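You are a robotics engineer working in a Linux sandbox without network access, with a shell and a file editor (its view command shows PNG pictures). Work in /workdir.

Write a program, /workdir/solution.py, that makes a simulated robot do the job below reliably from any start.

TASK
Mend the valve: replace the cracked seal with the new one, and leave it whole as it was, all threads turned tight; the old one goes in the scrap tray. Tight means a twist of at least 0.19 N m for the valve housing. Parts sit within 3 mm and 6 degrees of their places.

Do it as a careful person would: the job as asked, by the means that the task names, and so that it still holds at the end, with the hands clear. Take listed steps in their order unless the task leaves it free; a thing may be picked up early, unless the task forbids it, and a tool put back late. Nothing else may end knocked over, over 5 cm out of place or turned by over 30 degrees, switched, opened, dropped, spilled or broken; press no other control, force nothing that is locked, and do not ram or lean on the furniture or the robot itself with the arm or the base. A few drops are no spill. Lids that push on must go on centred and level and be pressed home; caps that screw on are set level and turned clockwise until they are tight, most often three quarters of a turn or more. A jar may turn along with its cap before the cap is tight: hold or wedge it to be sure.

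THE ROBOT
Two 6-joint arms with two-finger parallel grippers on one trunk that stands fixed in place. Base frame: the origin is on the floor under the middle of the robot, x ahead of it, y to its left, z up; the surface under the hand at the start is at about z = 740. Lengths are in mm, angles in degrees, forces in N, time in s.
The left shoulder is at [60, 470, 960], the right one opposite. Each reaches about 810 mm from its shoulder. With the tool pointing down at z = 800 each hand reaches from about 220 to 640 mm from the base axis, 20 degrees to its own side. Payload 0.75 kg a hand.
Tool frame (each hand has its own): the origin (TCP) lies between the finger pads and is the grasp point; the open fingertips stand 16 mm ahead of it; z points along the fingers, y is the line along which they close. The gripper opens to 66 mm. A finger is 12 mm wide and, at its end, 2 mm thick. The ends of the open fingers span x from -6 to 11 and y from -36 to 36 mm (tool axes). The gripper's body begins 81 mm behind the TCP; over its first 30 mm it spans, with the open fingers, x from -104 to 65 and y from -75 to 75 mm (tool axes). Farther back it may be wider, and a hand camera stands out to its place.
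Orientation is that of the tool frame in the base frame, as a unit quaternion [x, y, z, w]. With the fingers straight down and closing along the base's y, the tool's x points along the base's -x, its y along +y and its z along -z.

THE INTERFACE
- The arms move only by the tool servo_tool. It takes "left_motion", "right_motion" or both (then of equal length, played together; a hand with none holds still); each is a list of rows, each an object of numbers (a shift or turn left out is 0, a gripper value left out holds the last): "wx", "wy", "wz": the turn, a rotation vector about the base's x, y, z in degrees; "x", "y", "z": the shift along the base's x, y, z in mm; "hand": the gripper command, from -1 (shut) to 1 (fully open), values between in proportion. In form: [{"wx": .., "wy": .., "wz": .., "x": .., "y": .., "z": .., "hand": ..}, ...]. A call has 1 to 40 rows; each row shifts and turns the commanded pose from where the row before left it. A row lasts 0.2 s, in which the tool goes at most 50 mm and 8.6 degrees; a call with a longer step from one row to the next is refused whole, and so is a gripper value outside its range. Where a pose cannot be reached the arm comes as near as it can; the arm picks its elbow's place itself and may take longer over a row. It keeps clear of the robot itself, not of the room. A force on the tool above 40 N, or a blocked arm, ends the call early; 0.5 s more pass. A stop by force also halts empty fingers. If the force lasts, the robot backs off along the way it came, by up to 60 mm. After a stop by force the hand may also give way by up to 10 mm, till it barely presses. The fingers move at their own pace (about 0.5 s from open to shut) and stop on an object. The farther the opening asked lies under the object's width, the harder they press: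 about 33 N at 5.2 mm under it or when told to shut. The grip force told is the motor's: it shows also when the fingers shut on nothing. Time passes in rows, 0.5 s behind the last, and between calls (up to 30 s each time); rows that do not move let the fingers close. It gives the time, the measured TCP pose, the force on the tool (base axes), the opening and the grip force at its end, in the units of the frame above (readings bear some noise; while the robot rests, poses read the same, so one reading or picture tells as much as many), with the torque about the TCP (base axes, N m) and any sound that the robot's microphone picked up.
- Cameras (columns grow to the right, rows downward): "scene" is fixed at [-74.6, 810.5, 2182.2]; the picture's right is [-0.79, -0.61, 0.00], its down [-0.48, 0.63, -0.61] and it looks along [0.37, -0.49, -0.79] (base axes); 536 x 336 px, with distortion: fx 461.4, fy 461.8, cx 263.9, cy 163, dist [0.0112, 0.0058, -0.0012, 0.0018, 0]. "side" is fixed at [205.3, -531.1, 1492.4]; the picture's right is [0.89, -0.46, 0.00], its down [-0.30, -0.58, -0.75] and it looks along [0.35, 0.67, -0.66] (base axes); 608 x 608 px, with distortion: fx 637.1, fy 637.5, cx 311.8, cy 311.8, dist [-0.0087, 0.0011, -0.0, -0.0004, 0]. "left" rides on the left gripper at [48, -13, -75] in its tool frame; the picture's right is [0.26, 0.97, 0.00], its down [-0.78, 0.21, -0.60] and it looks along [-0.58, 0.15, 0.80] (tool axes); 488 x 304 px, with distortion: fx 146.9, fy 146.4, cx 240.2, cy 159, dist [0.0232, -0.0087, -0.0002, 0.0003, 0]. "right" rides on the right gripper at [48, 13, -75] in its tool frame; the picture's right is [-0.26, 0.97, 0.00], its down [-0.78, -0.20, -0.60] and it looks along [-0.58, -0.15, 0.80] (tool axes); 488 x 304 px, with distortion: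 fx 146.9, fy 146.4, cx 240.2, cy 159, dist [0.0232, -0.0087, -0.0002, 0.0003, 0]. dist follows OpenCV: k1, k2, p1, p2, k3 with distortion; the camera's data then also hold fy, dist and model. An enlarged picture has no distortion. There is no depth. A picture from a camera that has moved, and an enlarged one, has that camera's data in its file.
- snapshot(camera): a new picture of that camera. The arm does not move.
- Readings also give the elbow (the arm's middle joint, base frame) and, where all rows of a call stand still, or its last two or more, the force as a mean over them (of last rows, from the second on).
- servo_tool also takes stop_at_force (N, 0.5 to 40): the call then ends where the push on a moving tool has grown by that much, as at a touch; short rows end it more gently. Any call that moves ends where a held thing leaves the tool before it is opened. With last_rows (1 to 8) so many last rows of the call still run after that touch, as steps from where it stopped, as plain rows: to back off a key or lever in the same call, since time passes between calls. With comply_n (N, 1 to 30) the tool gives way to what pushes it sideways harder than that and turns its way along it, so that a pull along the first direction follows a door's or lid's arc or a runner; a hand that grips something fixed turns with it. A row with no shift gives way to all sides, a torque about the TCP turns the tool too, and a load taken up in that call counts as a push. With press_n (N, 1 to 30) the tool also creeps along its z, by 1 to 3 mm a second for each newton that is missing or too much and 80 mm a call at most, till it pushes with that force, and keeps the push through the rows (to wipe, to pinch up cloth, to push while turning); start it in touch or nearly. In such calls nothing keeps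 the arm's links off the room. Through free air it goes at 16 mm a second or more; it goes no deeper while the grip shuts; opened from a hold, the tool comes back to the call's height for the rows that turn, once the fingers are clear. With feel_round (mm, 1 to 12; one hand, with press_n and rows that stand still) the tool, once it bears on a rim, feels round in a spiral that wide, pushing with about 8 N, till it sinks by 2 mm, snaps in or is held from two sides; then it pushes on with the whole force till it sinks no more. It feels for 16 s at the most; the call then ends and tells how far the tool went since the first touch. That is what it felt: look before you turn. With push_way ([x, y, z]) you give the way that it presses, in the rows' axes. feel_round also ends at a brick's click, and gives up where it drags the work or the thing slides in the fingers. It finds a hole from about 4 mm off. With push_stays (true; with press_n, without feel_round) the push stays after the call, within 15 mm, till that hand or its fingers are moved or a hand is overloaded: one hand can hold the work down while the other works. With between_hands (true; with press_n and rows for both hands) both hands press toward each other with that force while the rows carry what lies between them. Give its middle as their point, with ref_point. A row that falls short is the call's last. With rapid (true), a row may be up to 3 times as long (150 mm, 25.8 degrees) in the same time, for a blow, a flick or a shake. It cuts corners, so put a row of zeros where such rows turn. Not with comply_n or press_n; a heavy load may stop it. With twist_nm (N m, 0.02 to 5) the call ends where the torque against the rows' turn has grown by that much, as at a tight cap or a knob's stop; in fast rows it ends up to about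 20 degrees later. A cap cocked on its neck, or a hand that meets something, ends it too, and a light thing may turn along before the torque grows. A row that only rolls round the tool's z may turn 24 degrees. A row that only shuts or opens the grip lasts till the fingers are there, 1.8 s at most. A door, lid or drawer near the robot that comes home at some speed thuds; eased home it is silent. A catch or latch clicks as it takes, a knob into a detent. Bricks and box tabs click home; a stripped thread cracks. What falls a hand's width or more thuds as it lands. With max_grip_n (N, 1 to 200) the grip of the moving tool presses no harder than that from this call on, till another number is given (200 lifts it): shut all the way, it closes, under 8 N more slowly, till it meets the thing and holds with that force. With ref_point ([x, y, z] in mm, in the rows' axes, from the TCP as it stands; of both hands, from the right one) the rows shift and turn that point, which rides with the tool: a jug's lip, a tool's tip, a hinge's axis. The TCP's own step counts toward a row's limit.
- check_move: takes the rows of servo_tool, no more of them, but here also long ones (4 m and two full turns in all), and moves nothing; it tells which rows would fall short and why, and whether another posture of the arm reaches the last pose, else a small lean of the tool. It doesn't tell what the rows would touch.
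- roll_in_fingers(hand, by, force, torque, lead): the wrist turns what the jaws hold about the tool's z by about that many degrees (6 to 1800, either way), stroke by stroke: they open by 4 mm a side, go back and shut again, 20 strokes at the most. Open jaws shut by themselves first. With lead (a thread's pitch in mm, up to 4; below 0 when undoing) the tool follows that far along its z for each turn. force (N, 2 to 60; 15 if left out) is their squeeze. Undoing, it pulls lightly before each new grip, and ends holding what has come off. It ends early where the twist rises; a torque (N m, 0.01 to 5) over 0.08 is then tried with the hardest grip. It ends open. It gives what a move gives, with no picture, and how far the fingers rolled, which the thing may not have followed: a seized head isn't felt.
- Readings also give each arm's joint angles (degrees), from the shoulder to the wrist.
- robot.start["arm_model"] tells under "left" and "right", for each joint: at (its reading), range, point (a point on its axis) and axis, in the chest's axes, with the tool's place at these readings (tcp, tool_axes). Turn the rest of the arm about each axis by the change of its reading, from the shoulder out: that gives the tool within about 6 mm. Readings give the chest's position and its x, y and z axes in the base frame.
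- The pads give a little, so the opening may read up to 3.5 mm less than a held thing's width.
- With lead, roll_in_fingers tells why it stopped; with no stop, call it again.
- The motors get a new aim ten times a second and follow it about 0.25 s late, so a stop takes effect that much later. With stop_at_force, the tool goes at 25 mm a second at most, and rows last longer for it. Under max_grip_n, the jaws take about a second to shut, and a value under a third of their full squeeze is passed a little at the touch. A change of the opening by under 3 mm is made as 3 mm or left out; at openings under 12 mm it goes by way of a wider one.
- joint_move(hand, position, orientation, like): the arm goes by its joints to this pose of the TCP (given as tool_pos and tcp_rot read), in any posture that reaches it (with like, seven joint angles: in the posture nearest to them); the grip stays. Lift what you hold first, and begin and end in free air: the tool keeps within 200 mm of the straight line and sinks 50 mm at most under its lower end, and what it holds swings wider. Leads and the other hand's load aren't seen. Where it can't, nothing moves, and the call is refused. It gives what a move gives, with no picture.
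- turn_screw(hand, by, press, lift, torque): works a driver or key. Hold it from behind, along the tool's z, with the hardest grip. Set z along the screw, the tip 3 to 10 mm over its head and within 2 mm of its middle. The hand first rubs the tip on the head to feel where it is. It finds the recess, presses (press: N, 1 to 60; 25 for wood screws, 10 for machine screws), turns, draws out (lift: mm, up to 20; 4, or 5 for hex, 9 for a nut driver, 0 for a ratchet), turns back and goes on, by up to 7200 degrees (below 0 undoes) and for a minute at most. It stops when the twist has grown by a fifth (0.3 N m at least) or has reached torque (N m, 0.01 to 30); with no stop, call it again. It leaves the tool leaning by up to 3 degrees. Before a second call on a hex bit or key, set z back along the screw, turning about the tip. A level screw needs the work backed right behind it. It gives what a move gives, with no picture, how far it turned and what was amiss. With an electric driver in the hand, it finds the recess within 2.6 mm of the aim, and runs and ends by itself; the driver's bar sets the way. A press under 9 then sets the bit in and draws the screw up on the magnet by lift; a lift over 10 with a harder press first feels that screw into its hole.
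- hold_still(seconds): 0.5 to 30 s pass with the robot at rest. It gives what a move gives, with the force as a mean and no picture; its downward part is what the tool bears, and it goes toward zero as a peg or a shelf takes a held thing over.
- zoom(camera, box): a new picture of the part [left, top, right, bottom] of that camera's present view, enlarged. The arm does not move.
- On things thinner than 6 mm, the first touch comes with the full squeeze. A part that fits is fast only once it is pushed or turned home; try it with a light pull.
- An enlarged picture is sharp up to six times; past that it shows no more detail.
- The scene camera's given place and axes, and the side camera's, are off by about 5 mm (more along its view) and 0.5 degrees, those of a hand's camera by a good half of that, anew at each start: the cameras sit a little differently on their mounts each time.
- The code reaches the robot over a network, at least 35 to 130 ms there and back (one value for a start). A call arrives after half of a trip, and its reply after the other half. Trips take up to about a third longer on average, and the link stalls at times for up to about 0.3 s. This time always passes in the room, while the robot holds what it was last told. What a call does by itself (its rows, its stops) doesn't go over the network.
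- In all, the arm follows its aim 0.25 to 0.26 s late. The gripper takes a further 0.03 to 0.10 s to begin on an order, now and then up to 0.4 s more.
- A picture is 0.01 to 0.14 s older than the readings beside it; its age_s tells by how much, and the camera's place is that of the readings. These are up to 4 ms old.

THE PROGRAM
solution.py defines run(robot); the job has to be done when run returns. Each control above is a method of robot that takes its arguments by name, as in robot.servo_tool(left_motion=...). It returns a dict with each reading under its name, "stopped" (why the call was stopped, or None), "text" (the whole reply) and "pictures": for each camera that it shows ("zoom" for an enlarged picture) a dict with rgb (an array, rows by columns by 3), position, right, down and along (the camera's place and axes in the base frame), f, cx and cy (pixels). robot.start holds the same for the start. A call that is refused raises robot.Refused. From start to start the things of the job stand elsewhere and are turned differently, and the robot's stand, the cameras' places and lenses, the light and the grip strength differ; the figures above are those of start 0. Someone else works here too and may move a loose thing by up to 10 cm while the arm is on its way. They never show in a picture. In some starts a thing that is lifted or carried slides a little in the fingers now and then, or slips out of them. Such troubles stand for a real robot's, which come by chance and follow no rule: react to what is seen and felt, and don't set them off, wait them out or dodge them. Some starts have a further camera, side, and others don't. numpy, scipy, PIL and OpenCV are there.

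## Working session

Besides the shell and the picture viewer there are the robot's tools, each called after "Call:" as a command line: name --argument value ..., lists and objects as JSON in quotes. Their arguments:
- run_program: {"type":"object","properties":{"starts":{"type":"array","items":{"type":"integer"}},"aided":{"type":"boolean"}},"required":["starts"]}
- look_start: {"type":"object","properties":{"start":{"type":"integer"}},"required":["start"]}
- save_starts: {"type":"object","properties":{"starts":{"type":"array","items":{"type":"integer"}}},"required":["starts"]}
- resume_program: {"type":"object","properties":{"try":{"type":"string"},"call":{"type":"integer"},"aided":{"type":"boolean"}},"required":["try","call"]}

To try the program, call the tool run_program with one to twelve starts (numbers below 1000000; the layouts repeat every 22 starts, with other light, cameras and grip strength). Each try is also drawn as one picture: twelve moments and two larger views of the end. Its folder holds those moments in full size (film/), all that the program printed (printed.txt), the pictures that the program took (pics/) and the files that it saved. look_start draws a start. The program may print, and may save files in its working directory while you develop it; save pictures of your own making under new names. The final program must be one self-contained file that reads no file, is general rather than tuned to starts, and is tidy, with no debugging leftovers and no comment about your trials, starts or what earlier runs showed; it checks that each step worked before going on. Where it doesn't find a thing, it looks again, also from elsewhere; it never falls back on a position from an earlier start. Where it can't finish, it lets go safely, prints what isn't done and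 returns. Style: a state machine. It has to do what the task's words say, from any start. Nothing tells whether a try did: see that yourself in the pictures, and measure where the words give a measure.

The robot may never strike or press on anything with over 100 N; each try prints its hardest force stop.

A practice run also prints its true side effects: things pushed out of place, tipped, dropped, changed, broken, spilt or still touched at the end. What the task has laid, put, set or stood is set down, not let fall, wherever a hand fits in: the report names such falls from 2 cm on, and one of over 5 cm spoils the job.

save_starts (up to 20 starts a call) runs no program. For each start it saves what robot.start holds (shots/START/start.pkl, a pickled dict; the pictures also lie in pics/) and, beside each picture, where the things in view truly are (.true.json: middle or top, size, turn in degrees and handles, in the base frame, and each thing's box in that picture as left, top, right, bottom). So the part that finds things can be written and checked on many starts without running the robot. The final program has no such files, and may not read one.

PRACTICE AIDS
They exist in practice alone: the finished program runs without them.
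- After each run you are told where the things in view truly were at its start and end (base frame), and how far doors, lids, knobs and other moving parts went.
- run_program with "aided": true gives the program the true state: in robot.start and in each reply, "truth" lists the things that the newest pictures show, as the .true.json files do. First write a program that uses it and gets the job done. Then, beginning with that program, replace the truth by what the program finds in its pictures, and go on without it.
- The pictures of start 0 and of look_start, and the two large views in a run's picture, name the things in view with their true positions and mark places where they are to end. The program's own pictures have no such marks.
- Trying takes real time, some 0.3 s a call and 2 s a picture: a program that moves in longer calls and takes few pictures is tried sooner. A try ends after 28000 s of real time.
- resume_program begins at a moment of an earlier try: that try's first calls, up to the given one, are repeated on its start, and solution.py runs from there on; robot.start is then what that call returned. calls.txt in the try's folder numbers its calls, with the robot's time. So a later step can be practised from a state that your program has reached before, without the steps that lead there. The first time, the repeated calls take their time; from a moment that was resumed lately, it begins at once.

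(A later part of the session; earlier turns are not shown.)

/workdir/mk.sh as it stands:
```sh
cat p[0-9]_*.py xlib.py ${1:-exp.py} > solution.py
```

```bash
cd /workdir && printf 'def test(robot):\n    drive(setup(robot))\n' > exp.py && sh mk.sh && wc -l p*.py p8_run.txt xlib.py && cat p7_job.py
```

```text
   85 p1_geometry.py
  312 p2_vision.py
  172 p3_things.py
  321 p4_arm.py
  273 p5_hands.py
  531 p7_job.py
   19 p8_run.txt
  102 xlib.py
 1815 total
# ---------------------------------------------------------------- the job

LEFT_FRONT, MIDDLE, RIGHT_FRONT = (np.array([500, y, TABLE]) for y in (280, 20, -220))  # where to look first
LEFT_REST, RIGHT_REST = np.array([300, 450, TABLE + 220]), np.array([330, -280, TABLE + 220])
MEETING = np.array([360, 130, TABLE + 165])  # where the right hand holds the piston by its foot
ASIDE = np.array([520, -330, TABLE + 190])  # where it waits with it
RIGHT_TURNING = np.array([500, -160, TABLE + 220])  # where its wrist has room to turn over
FINGERS_DOWN, FINGERS_LEVEL = np.array([35, 0, 108, 0, 75, 0.0]), np.array([45, 20, 130, 0, -70, 0.0])
LEVEL = 105  # the lean at which the fingers pass under the seal
LOOSELY_ON = 99.5  # the lid or funnel is ready to be pressed when it sits this low
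TIGHT = 0.45  # N m: the twist asked for, with room for the wrist's friction
GOALS = ("seal home", "lid home", "funnel home", "housing tight", "old seal scrapped", "hands clear")


class Job:
    """The state machine. Each state does one step and checks it; next_state picks by what lies where."""

    def __init__(self, robot):
        self.table = Thing("table", "table", 0, 0, [])
        self.left, self.right = Hand(robot, "left", self.table), Hand(robot, "right", self.table)
        self.left.partner, self.right.partner = self.right, self.left
        self.valve, self.stand, self.tray = make_valve(), make_stand(), make_tray()
        self.housing, self.piston, self.lid = make_housing(), make_piston(), make_lid()
        self.collar, self.float, self.funnel = make_collar(), make_float(), make_funnel()
        self.old, self.new = make_seal("cracked seal", "black"), make_seal("new seal", "red")
        for thing, height in ((self.housing, 26), (self.piston, 29), (self.lid, 96)):
            thing.put(self.valve, pose(height * UP))
        for thing in (self.old, self.collar, self.float, self.funnel):
            thing.put(self.piston, pose(thing.seat * UP))
        self.new.put(self.stand, pose(20 * UP))
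        self.done, self.troubles = set(), (Trouble, robot.Refused, np.linalg.LinAlgError)

    def next_state(self):
        left, right, piston = self.left, self.right, self.piston
        if "arms known" not in self.done:
            return self.find_valve if not self.valve.fixed else self.find_rest
        if self.lost:
            return self.park if left.held not in (None, piston) else self.find_lost
        if self.funnel.carrier is piston and self.old.carrier is piston:
            return self.pull_funnel
        if left.held is self.old:
            return self.pass_old_seal
        rings = piston.riders
        for i, (ring, state, highest) in enumerate(((self.new, self.start_seal, piston.height),
                                                    (self.collar, self.thread_collar, self.collar.seat + 10),
                                                    (self.float, self.thread_float, self.float.seat + 14))):
            if rings[i:i + 1] == [ring] and ring.level < highest:
                continue
            if rings[i:i + 1] not in ([], [ring]):
                ring, state = None, self.strip
            if left.held not in (None, piston, ring):
                return self.park
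            return {right: state, left: self.hand_over}.get(piston.carrier, self.lift_stack)
        if piston.carrier is not self.valve:
            return self.lower_stack if piston.carrier is left else self.take_stack
        lid_on = self.lid.carrier is self.valve and self.lid.level <= LOOSELY_ON
        funnel_on = self.funnel.carrier is piston and self.funnel.level <= LOOSELY_ON
        states = (self.press_seal, self.press_lid if lid_on else self.fit_lid,
                  self.press_funnel if funnel_on else self.fit_funnel, self.tighten_housing, self.scrap_seal, self.leave)
        return next((state for goal, state in zip(GOALS, states) if goal not in self.done), None)

    # Helpers.

    @property
    def lost(self):
        things = (self.piston, self.stand, self.tray, self.new, self.collar, self.float, self.lid, self.funnel, self.old)
        return next((thing for thing in things if thing.carrier is None), None)

    def free_spot(self, thing, wish, hands, keep_off=()):
        """The place nearest to wish at which these hands have room to lay and take the thing."""
        x, y = np.meshgrid(np.arange(300, self.valve.spot[0] + 1, 10), np.arange(-200, 701, 10))
        spots = np.stack([x.ravel(), y.ravel(), np.full(x.size, TABLE)], 1)
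        lack = np.zeros(len(spots))
        for hand in hands:
            far = np.linalg.norm((spots - hand.shoulder)[:, :2], axis=1)
            wrist = along(hand.carrying(pose(wish), hand.axes_at(wish)), -200)[:3, 3] if hand.held is thing else wish
            beyond = max(hand.distance(wrist) - hand.distance(wish), 0)
            lack += np.maximum(far + beyond - REACH, 0) + np.maximum(290 - far, 0)
        rooms = [(other.spot, other.radius + (125 if max(other.top - TABLE, thing.height) > 80 else 70))
                 for other in self.table.riders if other is not thing]
        for point, room in rooms + list(keep_off):
            lack += np.maximum(room - np.linalg.norm((spots - point)[:, :2], axis=1), 0)
        return pose(spots[np.argmin(20 * lack + np.linalg.norm((spots - wish)[:, :2], axis=1))])

    def set_down(self, hand, place):
        thing = hand.held
        hand.lay(self.table, place)
        hand.confirm(thing, 5)

    @property
    def lean(self):
        """The left hand's lean at the valve."""
        return self.left.lean_for(self.valve.spot + 30 * heading(bearing(self.valve.spot - self.left.shoulder)) + 210 * UP)

    def rest(self, hand):
        place = LEFT_REST if hand is self.left else RIGHT_REST
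        hand.go(pose(place, hand.axes_at(place)))

    def bring_over(self, target, height, axes, tip=4):
        """Brings what the left hand holds to just over this height on the target's axis."""
        hand = self.left
        beside = pose((30 if target is self.valve else 45) * unit(-axes[:, 0] * [1, 1, 0]) + 15 * UP)
        hand.go(beside @ hand.carrying(along(target.place, height), axes), 90)
        hand.measure(hand.held)
        if target.carrier is self.right:
            hand.measure(target, tip)
        elif not hand.sight(target, 4):
            raise Trouble(f"the {target.name} does not show")
        hand.straight(hand.carrying(along(target.place, height + 8), axes), 40)
        hand.straight(hand.carrying(along(target.place, height + 3), axes), 20)
        hand.settle(hand.carrying(along(target.place, height + 3), axes), 0.25)

    def push_to(self, target, height, axes, most, step=1.5):
        """Pushes what the left hand holds down the target's axis; tells how far it fell short."""
        return self.left.shove(target, self.left.carrying(along(target.place, height), axes), most, step)

    def slide_to(self, target, height, axes):
        return self.left.slide(target, self.left.carrying(along(target.place, height), axes), 15)

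    def ease_in(self, height, axes):
        """Lowers the lid or the funnel lightly to this height; where it catches, tries again a little aside."""
        hand, part = self.left, self.left.held
        for i, aside in enumerate([0 * UP] + [1.2 * heading(a) for a in (0, 180, 90, 270, 45, 225)]):
            axis = pose(aside) @ self.valve.place
            if i:
                above = hand.carrying(along(axis, part.spot[2] - TABLE + 4), axes)
                hand.straight(above, 20, free=False)
                hand.settle(above, 0.25, 4)
            if hand.shove(self.valve, hand.carrying(along(axis, height), axes), 9, 2) < 3 or hand.snapped:
                return
        raise Trouble(f"the {part.name} does not go in")

    def press_on(self, part, width, depth, most):
        """Presses on a part in the valve with the fingertips this far apart, up to depth below its top."""
        hand = self.left
        lean = hand.lean_for(self.valve.spot + 190 * UP)
        hand.approach(self.valve, 25, 3, lean)
        hand.jaws(width)
        hand.reach_down(part, part.height + 1, lean)
        hand.shove(part, hand.over(part, part.height - depth, lean), most, 1.5)
        hand.rise(self.valve.top + 25)
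        hand.jaws(66)

    def snap_home(self, part, width, depth, seat):
        """Presses a part that sits loosely till it is heard to snap in."""
        hand = self.left
        if not hand.snapped:
            self.press_on(part, width, depth, 32)
        if not hand.snapped:
            self.check_level(part, part.carrier, part.level)
            raise Trouble(f"the {part.name} does not snap in")
        part.put(part.carrier, pose(seat * UP))
        hand.snapped = False

    def present(self, axes):
        """Has the right hand hold the piston upright at the meeting place, under the left hand with these axes."""
        left, right, piston = self.left, self.right, self.piston
        if np.linalg.norm(piston.spot - MEETING) > 25 or tilt(piston.place) > 4:
            left.go(pose(MEETING + (piston.height + 60) * UP, axes), 90)
            right.straight(right.carrying(pose(MEETING), right.axes_at(MEETING, LEVEL)), 80)

    def step_aside(self):
        """Gets the right hand with the piston out of the left hand's way."""
        left, right, piston = self.left, self.right, self.piston
        if right.held is piston and np.linalg.norm(piston.spot - ASIDE) > 50:
            if np.linalg.norm((left.place[:3, 3] - piston.spot)[:2]) < 150:
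                left.rise(piston.top + 25)
            right.straight(right.carrying(pose(ASIDE), right.axes_at(ASIDE, LEVEL)), 80)

    def turn_right_down(self):
        """Draws the empty right hand back and turns its fingers down again."""
        right = self.right
        right.jaws(66)
        if np.linalg.norm(right.place[:3, 3] - MEETING) < 90:
            right.straight(pose(-70 * unit(right.place[:3, 2] * [1, 1, 0])) @ right.place, 50)
        right.straight(pose(RIGHT_TURNING, right.axes_at(RIGHT_TURNING, 80)))
        right.swing(pose(RIGHT_REST, right.axes_at(RIGHT_REST)), FINGERS_DOWN)

    def fetch(self, part, lean=0):
        hand = self.left
        if not hand.held:
            if part.spot[1] < MEETING[1] + 150:
                self.step_aside()
            hand.pick(part, max(lean, hand.lean_for(part.spot + 45 * UP)))

    def put_on_tube(self, part, axes):
        """Has the left hand hold a part just over the tube, or on it if it is there already."""
        hand, piston = self.left, self.piston
        in_valve = piston.carrier is self.valve
        lean = self.lean if in_valve else 0
        if part.carrier in (piston, self.valve):
            hand.go(hand.over(piston, piston.height + 55, lean))
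            self.check_level(part, part.carrier, part.level)
            hand.grasp(part, lean)
        elif in_valve:
            self.fetch(part, lean)
            self.bring_over(self.valve, 135, axes)
        else:
            self.fetch(part)
            self.present(axes)
            self.bring_over(piston, piston.height, axes, 0.02 if part is self.collar else 4)

    def track_seal(self):
        """Notes how far the collar has pushed the new seal down the tube."""
        seal, at = self.new, (inv(self.piston.place) @ self.collar.place)[:3, 3]
        if seal.carrier is self.piston and np.linalg.norm(at[:2]) < 8:
            seal.put(self.piston, pose(np.clip(at[2] - seal.height, seal.seat, seal.level) * UP))

    def let_go_on(self, carrier, height):
        """The left hand leaves a part at about this height on the carrier, and looks how high it sits."""
        hand, part = self.left, self.left.held
        hand.release(carrier, along(carrier.place, height))
        self.track_seal()
        hand.rise(carrier.top + 25)
        return self.check_level(part, carrier, height)

    def check_level(self, part, carrier, height):
        if self.piston.carrier is self.right:
            self.left.measure(self.piston)
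        else:
            self.left.sight(self.valve, 3)
        if not self.left.gauge(part, carrier, [height]):
            raise Trouble(f"the {part.name} does not show on the {carrier.name}")
        return part.level

    # The states.

    def find_valve(self):
        left, right, valve = self.left, self.right, self.valve
        self.rest(right)
        left.straight(left.outlook(LEFT_FRONT, 330, 20))
        for hand in (left, right):
            for angle in (20, -40, 30, -20):
                if hand.find_fingers():
                    break
                hand.straight(nudged(hand.place, np.r_[0, 0, 15, 0, 0, angle]))
            else:
                raise Trouble(f"the {hand.side} fingers do not show")
        if not left.search(valve, self.funnel, LEFT_FRONT):
            raise Trouble("the valve is not found")
        for offset, yaw, lean in (([-50, 0, 220], 0, 0), ([-90, 90, 130], -40, 0), ([-80, -50, 160], 30, 15),
                                  ([0, 0, 190], 0, self.lean)):
            left.straight(pose(valve.spot + offset, hand_axes(yaw, lean)))
            if not left.sight(valve, 10, 3):
                raise Trouble("the valve does not show from near by")
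            valve.fixed = True

    def find_rest(self):
        left, right, valve = self.left, self.right, self.valve
        if not left.search(self.stand, self.new, MIDDLE):
            raise Trouble("the new seal is not found")
        self.rest(left)
        right.go(right.outlook(valve.spot + 60 * UP, 330, 45))
        right.spot_out(valve, self.funnel)
        if not right.search(self.tray, self.tray, RIGHT_FRONT):
            raise Trouble("the scrap tray is not found")
        self.rest(right)
        self.done.add("arms known")

    def pull_funnel(self):
        hand, funnel = self.left, self.funnel
        hand.approach(self.valve, 22, 5, self.lean)
        hand.grasp(funnel, self.lean)
        start = hand.place
        for angle in (3, -3, 5, -5, 7, -7, 9, -9, 11, -11):
            hand.move(raised(turned_about(start, apply(funnel.place, 10 * UP), angle * unit(start[:3, 0] * [1, 1, 0])), 3),
                      30, free=False)
            if hand.heard("pop"):
                break
        hand.move(raised(start, 28), 30, free=False)
        if not hand.gauge(self.lid, self.valve, [96, 116]) or self.lid.level > 103:
            self.lid.put(self.valve, pose(96 * UP))
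            hand.move(start, 20, free=False, stop_at_force=24)
            hand.release(self.piston, along(self.piston.place, funnel.seat))
            raise Trouble("the lid comes off with the funnel")
        hand.measure(funnel)

    def park(self):
        hand = self.left
        wish = hand.shoulder + 380 * heading(bearing(self.valve.spot - hand.shoulder) + 35)
        self.set_down(hand, self.free_spot(hand.held, wish, [hand], [(MEETING, 180)]))

    def lift_stack(self):
        hand, piston = self.left, self.piston
        hand.approach(self.valve, 29, 5, self.lean)
        hand.grasp(piston, self.lean)
        if self.lid.carrier is self.valve:
            self.lid.put(piston, pose(self.lid.seat * UP))
        goal = raised(hand.place, 117 - piston.spot[2] + TABLE)
        if hand.shove(self.valve, raised(hand.place, 14), 35, 3) > 5 or hand.slide(self.valve, goal, 20) > 5:
            raise Trouble("the piston does not come out")

    def hand_over(self):
        left, right, piston = self.left, self.right, self.piston
        left.go(left.carrying(pose(MEETING), left.axes_at(MEETING)), 80)
        left.measure(piston)
        right.swing(pose(RIGHT_TURNING, right.axes_at(RIGHT_TURNING, 80)), FINGERS_LEVEL)
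        axes = right.axes_at(MEETING, LEVEL)
        ahead = unit(axes[:, 2] * [1, 1, 0])
        for back, shift, tip in ((100, 45, 3), (65, 8, 3), (35, 4, 2)):
            right.straight(pose(piston.spot - back * ahead + 7 * UP, axes), back)
            view, fit = right.fit(piston, shift, tip, underside(piston))
            if fit.share < 0.6:
                raise Trouble("the piston's foot does not show")
            right.learn(view, fit, piston.place, [1, 1, 1, 1, 1, 50])
            piston.leave(left, view.camera @ fit.T)
        for back in (22, -5):
            right.straight(pose(piston.spot - back * ahead + 6.5 * UP, axes), 30)
        right.close_on(piston, 32)
        left.release(right)
        left.rise(piston.top + 25)

    def strip(self):
        hand, piston = self.left, self.piston
        ring = piston.riders[-1]
        twist = (bearing(self.right.shoulder - MEETING) - bearing(MEETING - hand.shoulder)) % 180 - 90
        self.present(hand.axes_at(MEETING, twist=twist))
        hand.go(hand.over(piston, piston.height + 25, twist=twist))
        hand.measure(piston)
        # At its seat the seal can be held only by the very fingertips, so it is taken anew a little higher.
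        level = ring.level + 9 if ring.soft and ring.level < ring.seat + 4 else piston.height + 10
        axis, way = piston.place[:3, 2], level - ring.level
        hand.grasp(ring, twist=twist)
        hand.straight(turned_about(hand.place, ring.spot, -11 * axis), 30, free=False)
        goal = pose(axis * way) @ hand.place
        if (hand.shove(piston, goal, 30, 4) if ring.soft else hand.slide(piston, goal, 20)) > 5:
            raise Trouble(f"the {ring.name} sticks on the tube")
        if level < piston.height:
            self.let_go_on(piston, level)
        else:
            hand.measure(ring)

    def pass_old_seal(self):
        hand, right = self.left, self.right
        self.step_aside()
        self.set_down(hand, self.free_spot(hand.held, np.array([330, 0, TABLE]), [hand, right]))

    def start_seal(self):
        hand, seal, piston = self.left, self.new, self.piston
        if not hand.held:
            self.step_aside()
            lean = hand.lean_for(seal.spot + 20 * UP)
            if seal.carrier is self.stand:
                hand.approach(self.stand, 43, 10, lean)
            hand.pick(seal, lean)
        lean = 180 - tilt(seal.offset)
        axes = hand.axes_at(MEETING, lean, -lean)
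        self.present(axes)
        self.bring_over(piston, piston.height, axes)
        if self.push_to(piston, piston.height - 16, axes, 20) > 3:
            raise Trouble("the new seal does not go on the tube")
        hand.release(piston, along(piston.place, piston.height - 16))
        hand.rise(piston.top + 25)

    def thread_collar(self):
        piston, collar = self.piston, self.collar
        axes = self.left.axes_at(MEETING)
        self.put_on_tube(collar, axes)
        self.slide_to(piston, self.new.level + 4, axes)
        short = self.push_to(piston, collar.seat + 3, axes, 28, 2.5)
        level = self.let_go_on(piston, collar.seat + 2 + short)
        self.new.put(piston, pose((level - 4) * UP))
        if level > collar.seat + 10:
            raise Trouble("the collar does not push the seal down")

    def thread_float(self):
        level, axes = self.collar.level + self.collar.height, self.left.axes_at(MEETING)
        self.put_on_tube(self.float, axes)
        if self.let_go_on(self.piston, level + self.slide_to(self.piston, level, axes)) > level + 4:
            raise Trouble("the float sticks on the tube")

    def take_stack(self):
        left, piston = self.left, self.piston
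        self.present(left.axes_at(MEETING))
        left.go(left.over(piston, piston.height + 25, self.lean))
        left.measure(piston)
        left.grasp(piston, self.lean)
        self.turn_right_down()

    def lower_stack(self):
        hand, valve = self.left, self.valve
        axes = hand.axes_at(valve.spot, self.lean)
        self.bring_over(valve, 102, axes)
        if self.slide_to(valve, 29, axes) > 4:
            raise Trouble("the piston sticks in the housing")
        hand.release(valve, along(valve.place, 29))
        hand.rise(valve.top + 25)

    def press_seal(self):
        piston, ring = self.piston, self.float
        self.press_on(ring, 29, ring.level - ring.seat + 5, 24)
        if self.check_level(ring, piston, ring.seat) > ring.seat + 1.2:
            raise Trouble("the new seal does not go home")
        for part in piston.riders:
            part.put(piston, pose(part.seat * UP))
        self.left.snapped = False
        self.done.add("seal home")

    def fit_lid(self):
        axes = self.left.axes_at(self.valve.spot, self.lean)
        self.put_on_tube(self.lid, axes)
        self.ease_in(97, axes)
        if self.let_go_on(self.valve, 97) > LOOSELY_ON:
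            raise Trouble("the lid does not sit in the housing")

    def press_lid(self):
        self.snap_home(self.lid, 40, 6, 96)
        self.done.add("lid home")

    def fit_funnel(self):
        axes = self.left.axes_at(self.valve.spot, self.lean)
        self.put_on_tube(self.funnel, axes)
        self.ease_in(126, axes)
        if self.let_go_on(self.piston, 97) > LOOSELY_ON:
            raise Trouble("the funnel does not sit in the tube")

    def press_funnel(self):
        self.snap_home(self.funnel, 26, 14, self.funnel.seat)
        self.done.add("funnel home")

    def tighten_housing(self):
        hand, housing, valve = self.left, self.housing, self.valve
        lean = hand.lean_for(valve.spot + 190 * UP)
        hand.approach(valve, 15, 3, lean)
        hand.reach_down(housing, housing.tips, lean)
        idle = hand.twist
        hand.close_on(housing)
        start = hand.place
        for angle in range(1, 60):
            hand.straight(turned_about(start, valve.spot, -angle * UP), 30, free=False)
            if hand.twist - idle > TIGHT:
                self.done.add("housing tight")
                break
        hand.jaws(66)
        hand.rise(valve.top + 25)
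        if "housing tight" not in self.done:
            raise Trouble("the housing is not tight yet")

    def scrap_seal(self):
        left, hand, tray, seal = self.left, self.right, self.tray, self.old
        if not hand.held and hand.distance(seal.spot) > max(REACH, left.distance(seal.spot)):
            self.rest(hand)
            return self.fetch(seal)
        self.rest(left)
        if not hand.held:
            hand.pick(seal, max(hand.lean_for(point + 40 * UP) for point in (tray.spot, seal.spot)))
        lean = hand.lean_for(tray.spot + 170 * UP)
        hand.approach(tray, 140, 20, lean)
        twist = (bearing(tray.place[:3, 0]) - bearing(tray.spot - hand.shoulder) + 90) % 180 - 90
        hand.lay(tray, raised(tray.place, 10), twist)
        seal.leave(tray, stood(seal.place, TABLE + 4))
        hand.approach(seal, 70, 12, lean)
        self.done.add("old seal scrapped")

    def leave(self):
        self.rest(self.left)
        self.rest(self.right)
        self.done.add("hands clear")

    # The states that deal with troubles.

    def recover(self):
        """Gets the hands free of the work."""
        left, right, part = self.left, self.right, self.left.held
        self.track_seal()
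        if not right.held and right.q[4] < -10:
            self.turn_right_down()
        work = self.piston if right.held is self.piston else self.valve
        if part and np.linalg.norm((part.spot - work.spot)[:2]) < 20 and part.bottom < work.top + 5:
            depth = work.top - part.bottom
            if part is not self.piston and depth > 14:
                self.let_go_on(work, (inv(work.place) @ part.place)[2, 3])
            elif left.shove(work, raised(left.place, depth + 10), 30, 3) > 8:
                raise Trouble(f"the {part.name} does not come free")
        for hand in (left, right):
            if not hand.held:
                hand.jaws(min(max(hand.width, 22) + 8, 66))
                here = hand.place[:3, 3]
                hand.rise(max(hand.clear_height(here, here) + 10, min(here[2] + 20, max(here[2], TABLE + 190))))
                hand.jaws(66)

    def find_lost(self):
        """Looks for a thing where it may have dropped back to, and then on the table."""
        left, right, piston, thing = self.left, self.right, self.piston, self.lost
        for work in (piston, self.valve, self.stand):
            if work is not thing and work.carrier and np.linalg.norm((thing.spot - work.spot)[:2]) < 40:
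                if self.find_on(work, thing):
                    return
        self.step_aside()
        hands = [hand for hand in (left, right) if hand.held is not piston]
        for hand in sorted(hands, key=lambda hand: hand.distance(thing.spot)):
            if hand.search(thing, self.new if thing is self.stand else thing, thing.spot):
                return
            self.rest(hand)
        raise Trouble(f"the {thing.name} is not found")

    def find_on(self, work, thing):
        hand, piston, valve = self.left, self.piston, self.valve
        if work is piston and piston.carrier is self.right:
            hand.go(hand.over(piston, piston.height + 45))
            hand.measure(piston)
        else:
            hand.approach(valve if work is piston else work, 45, 5, hand.lean_for(work.spot + (work.height + 65) * UP))
        if work is self.stand:
            return hand.gauge(thing, work, [20])
        if work is piston:
            return thing is not self.lid and hand.gauge(thing, piston, range(thing.seat, piston.height, 12))
        if self.lid.carrier is piston and thing is piston:
            self.lid.put(valve, pose(96 * UP))
        return hand.gauge(thing, valve, [29, 40] if thing is piston else [96, 108, 120])

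    def give_up(self):
        """Sets down what the hands hold and draws them back."""
        left, right = self.left, self.right

        def empty_left():
            if left.held:
                self.park()

        def empty_right():
            if right.held is self.piston and not left.held:
                self.take_stack()
            elif right.held is self.old:
                self.set_down(right, self.free_spot(self.old, right.place[:3, 3], [right]))

        for step in (self.recover, empty_left, empty_right, empty_left, self.leave):
            try:
                step()
            except self.troubles as trouble:
                print(f"while letting go: {trouble}")
        print("not done:", ", ".join(goal for goal in GOALS if goal not in self.done))
```

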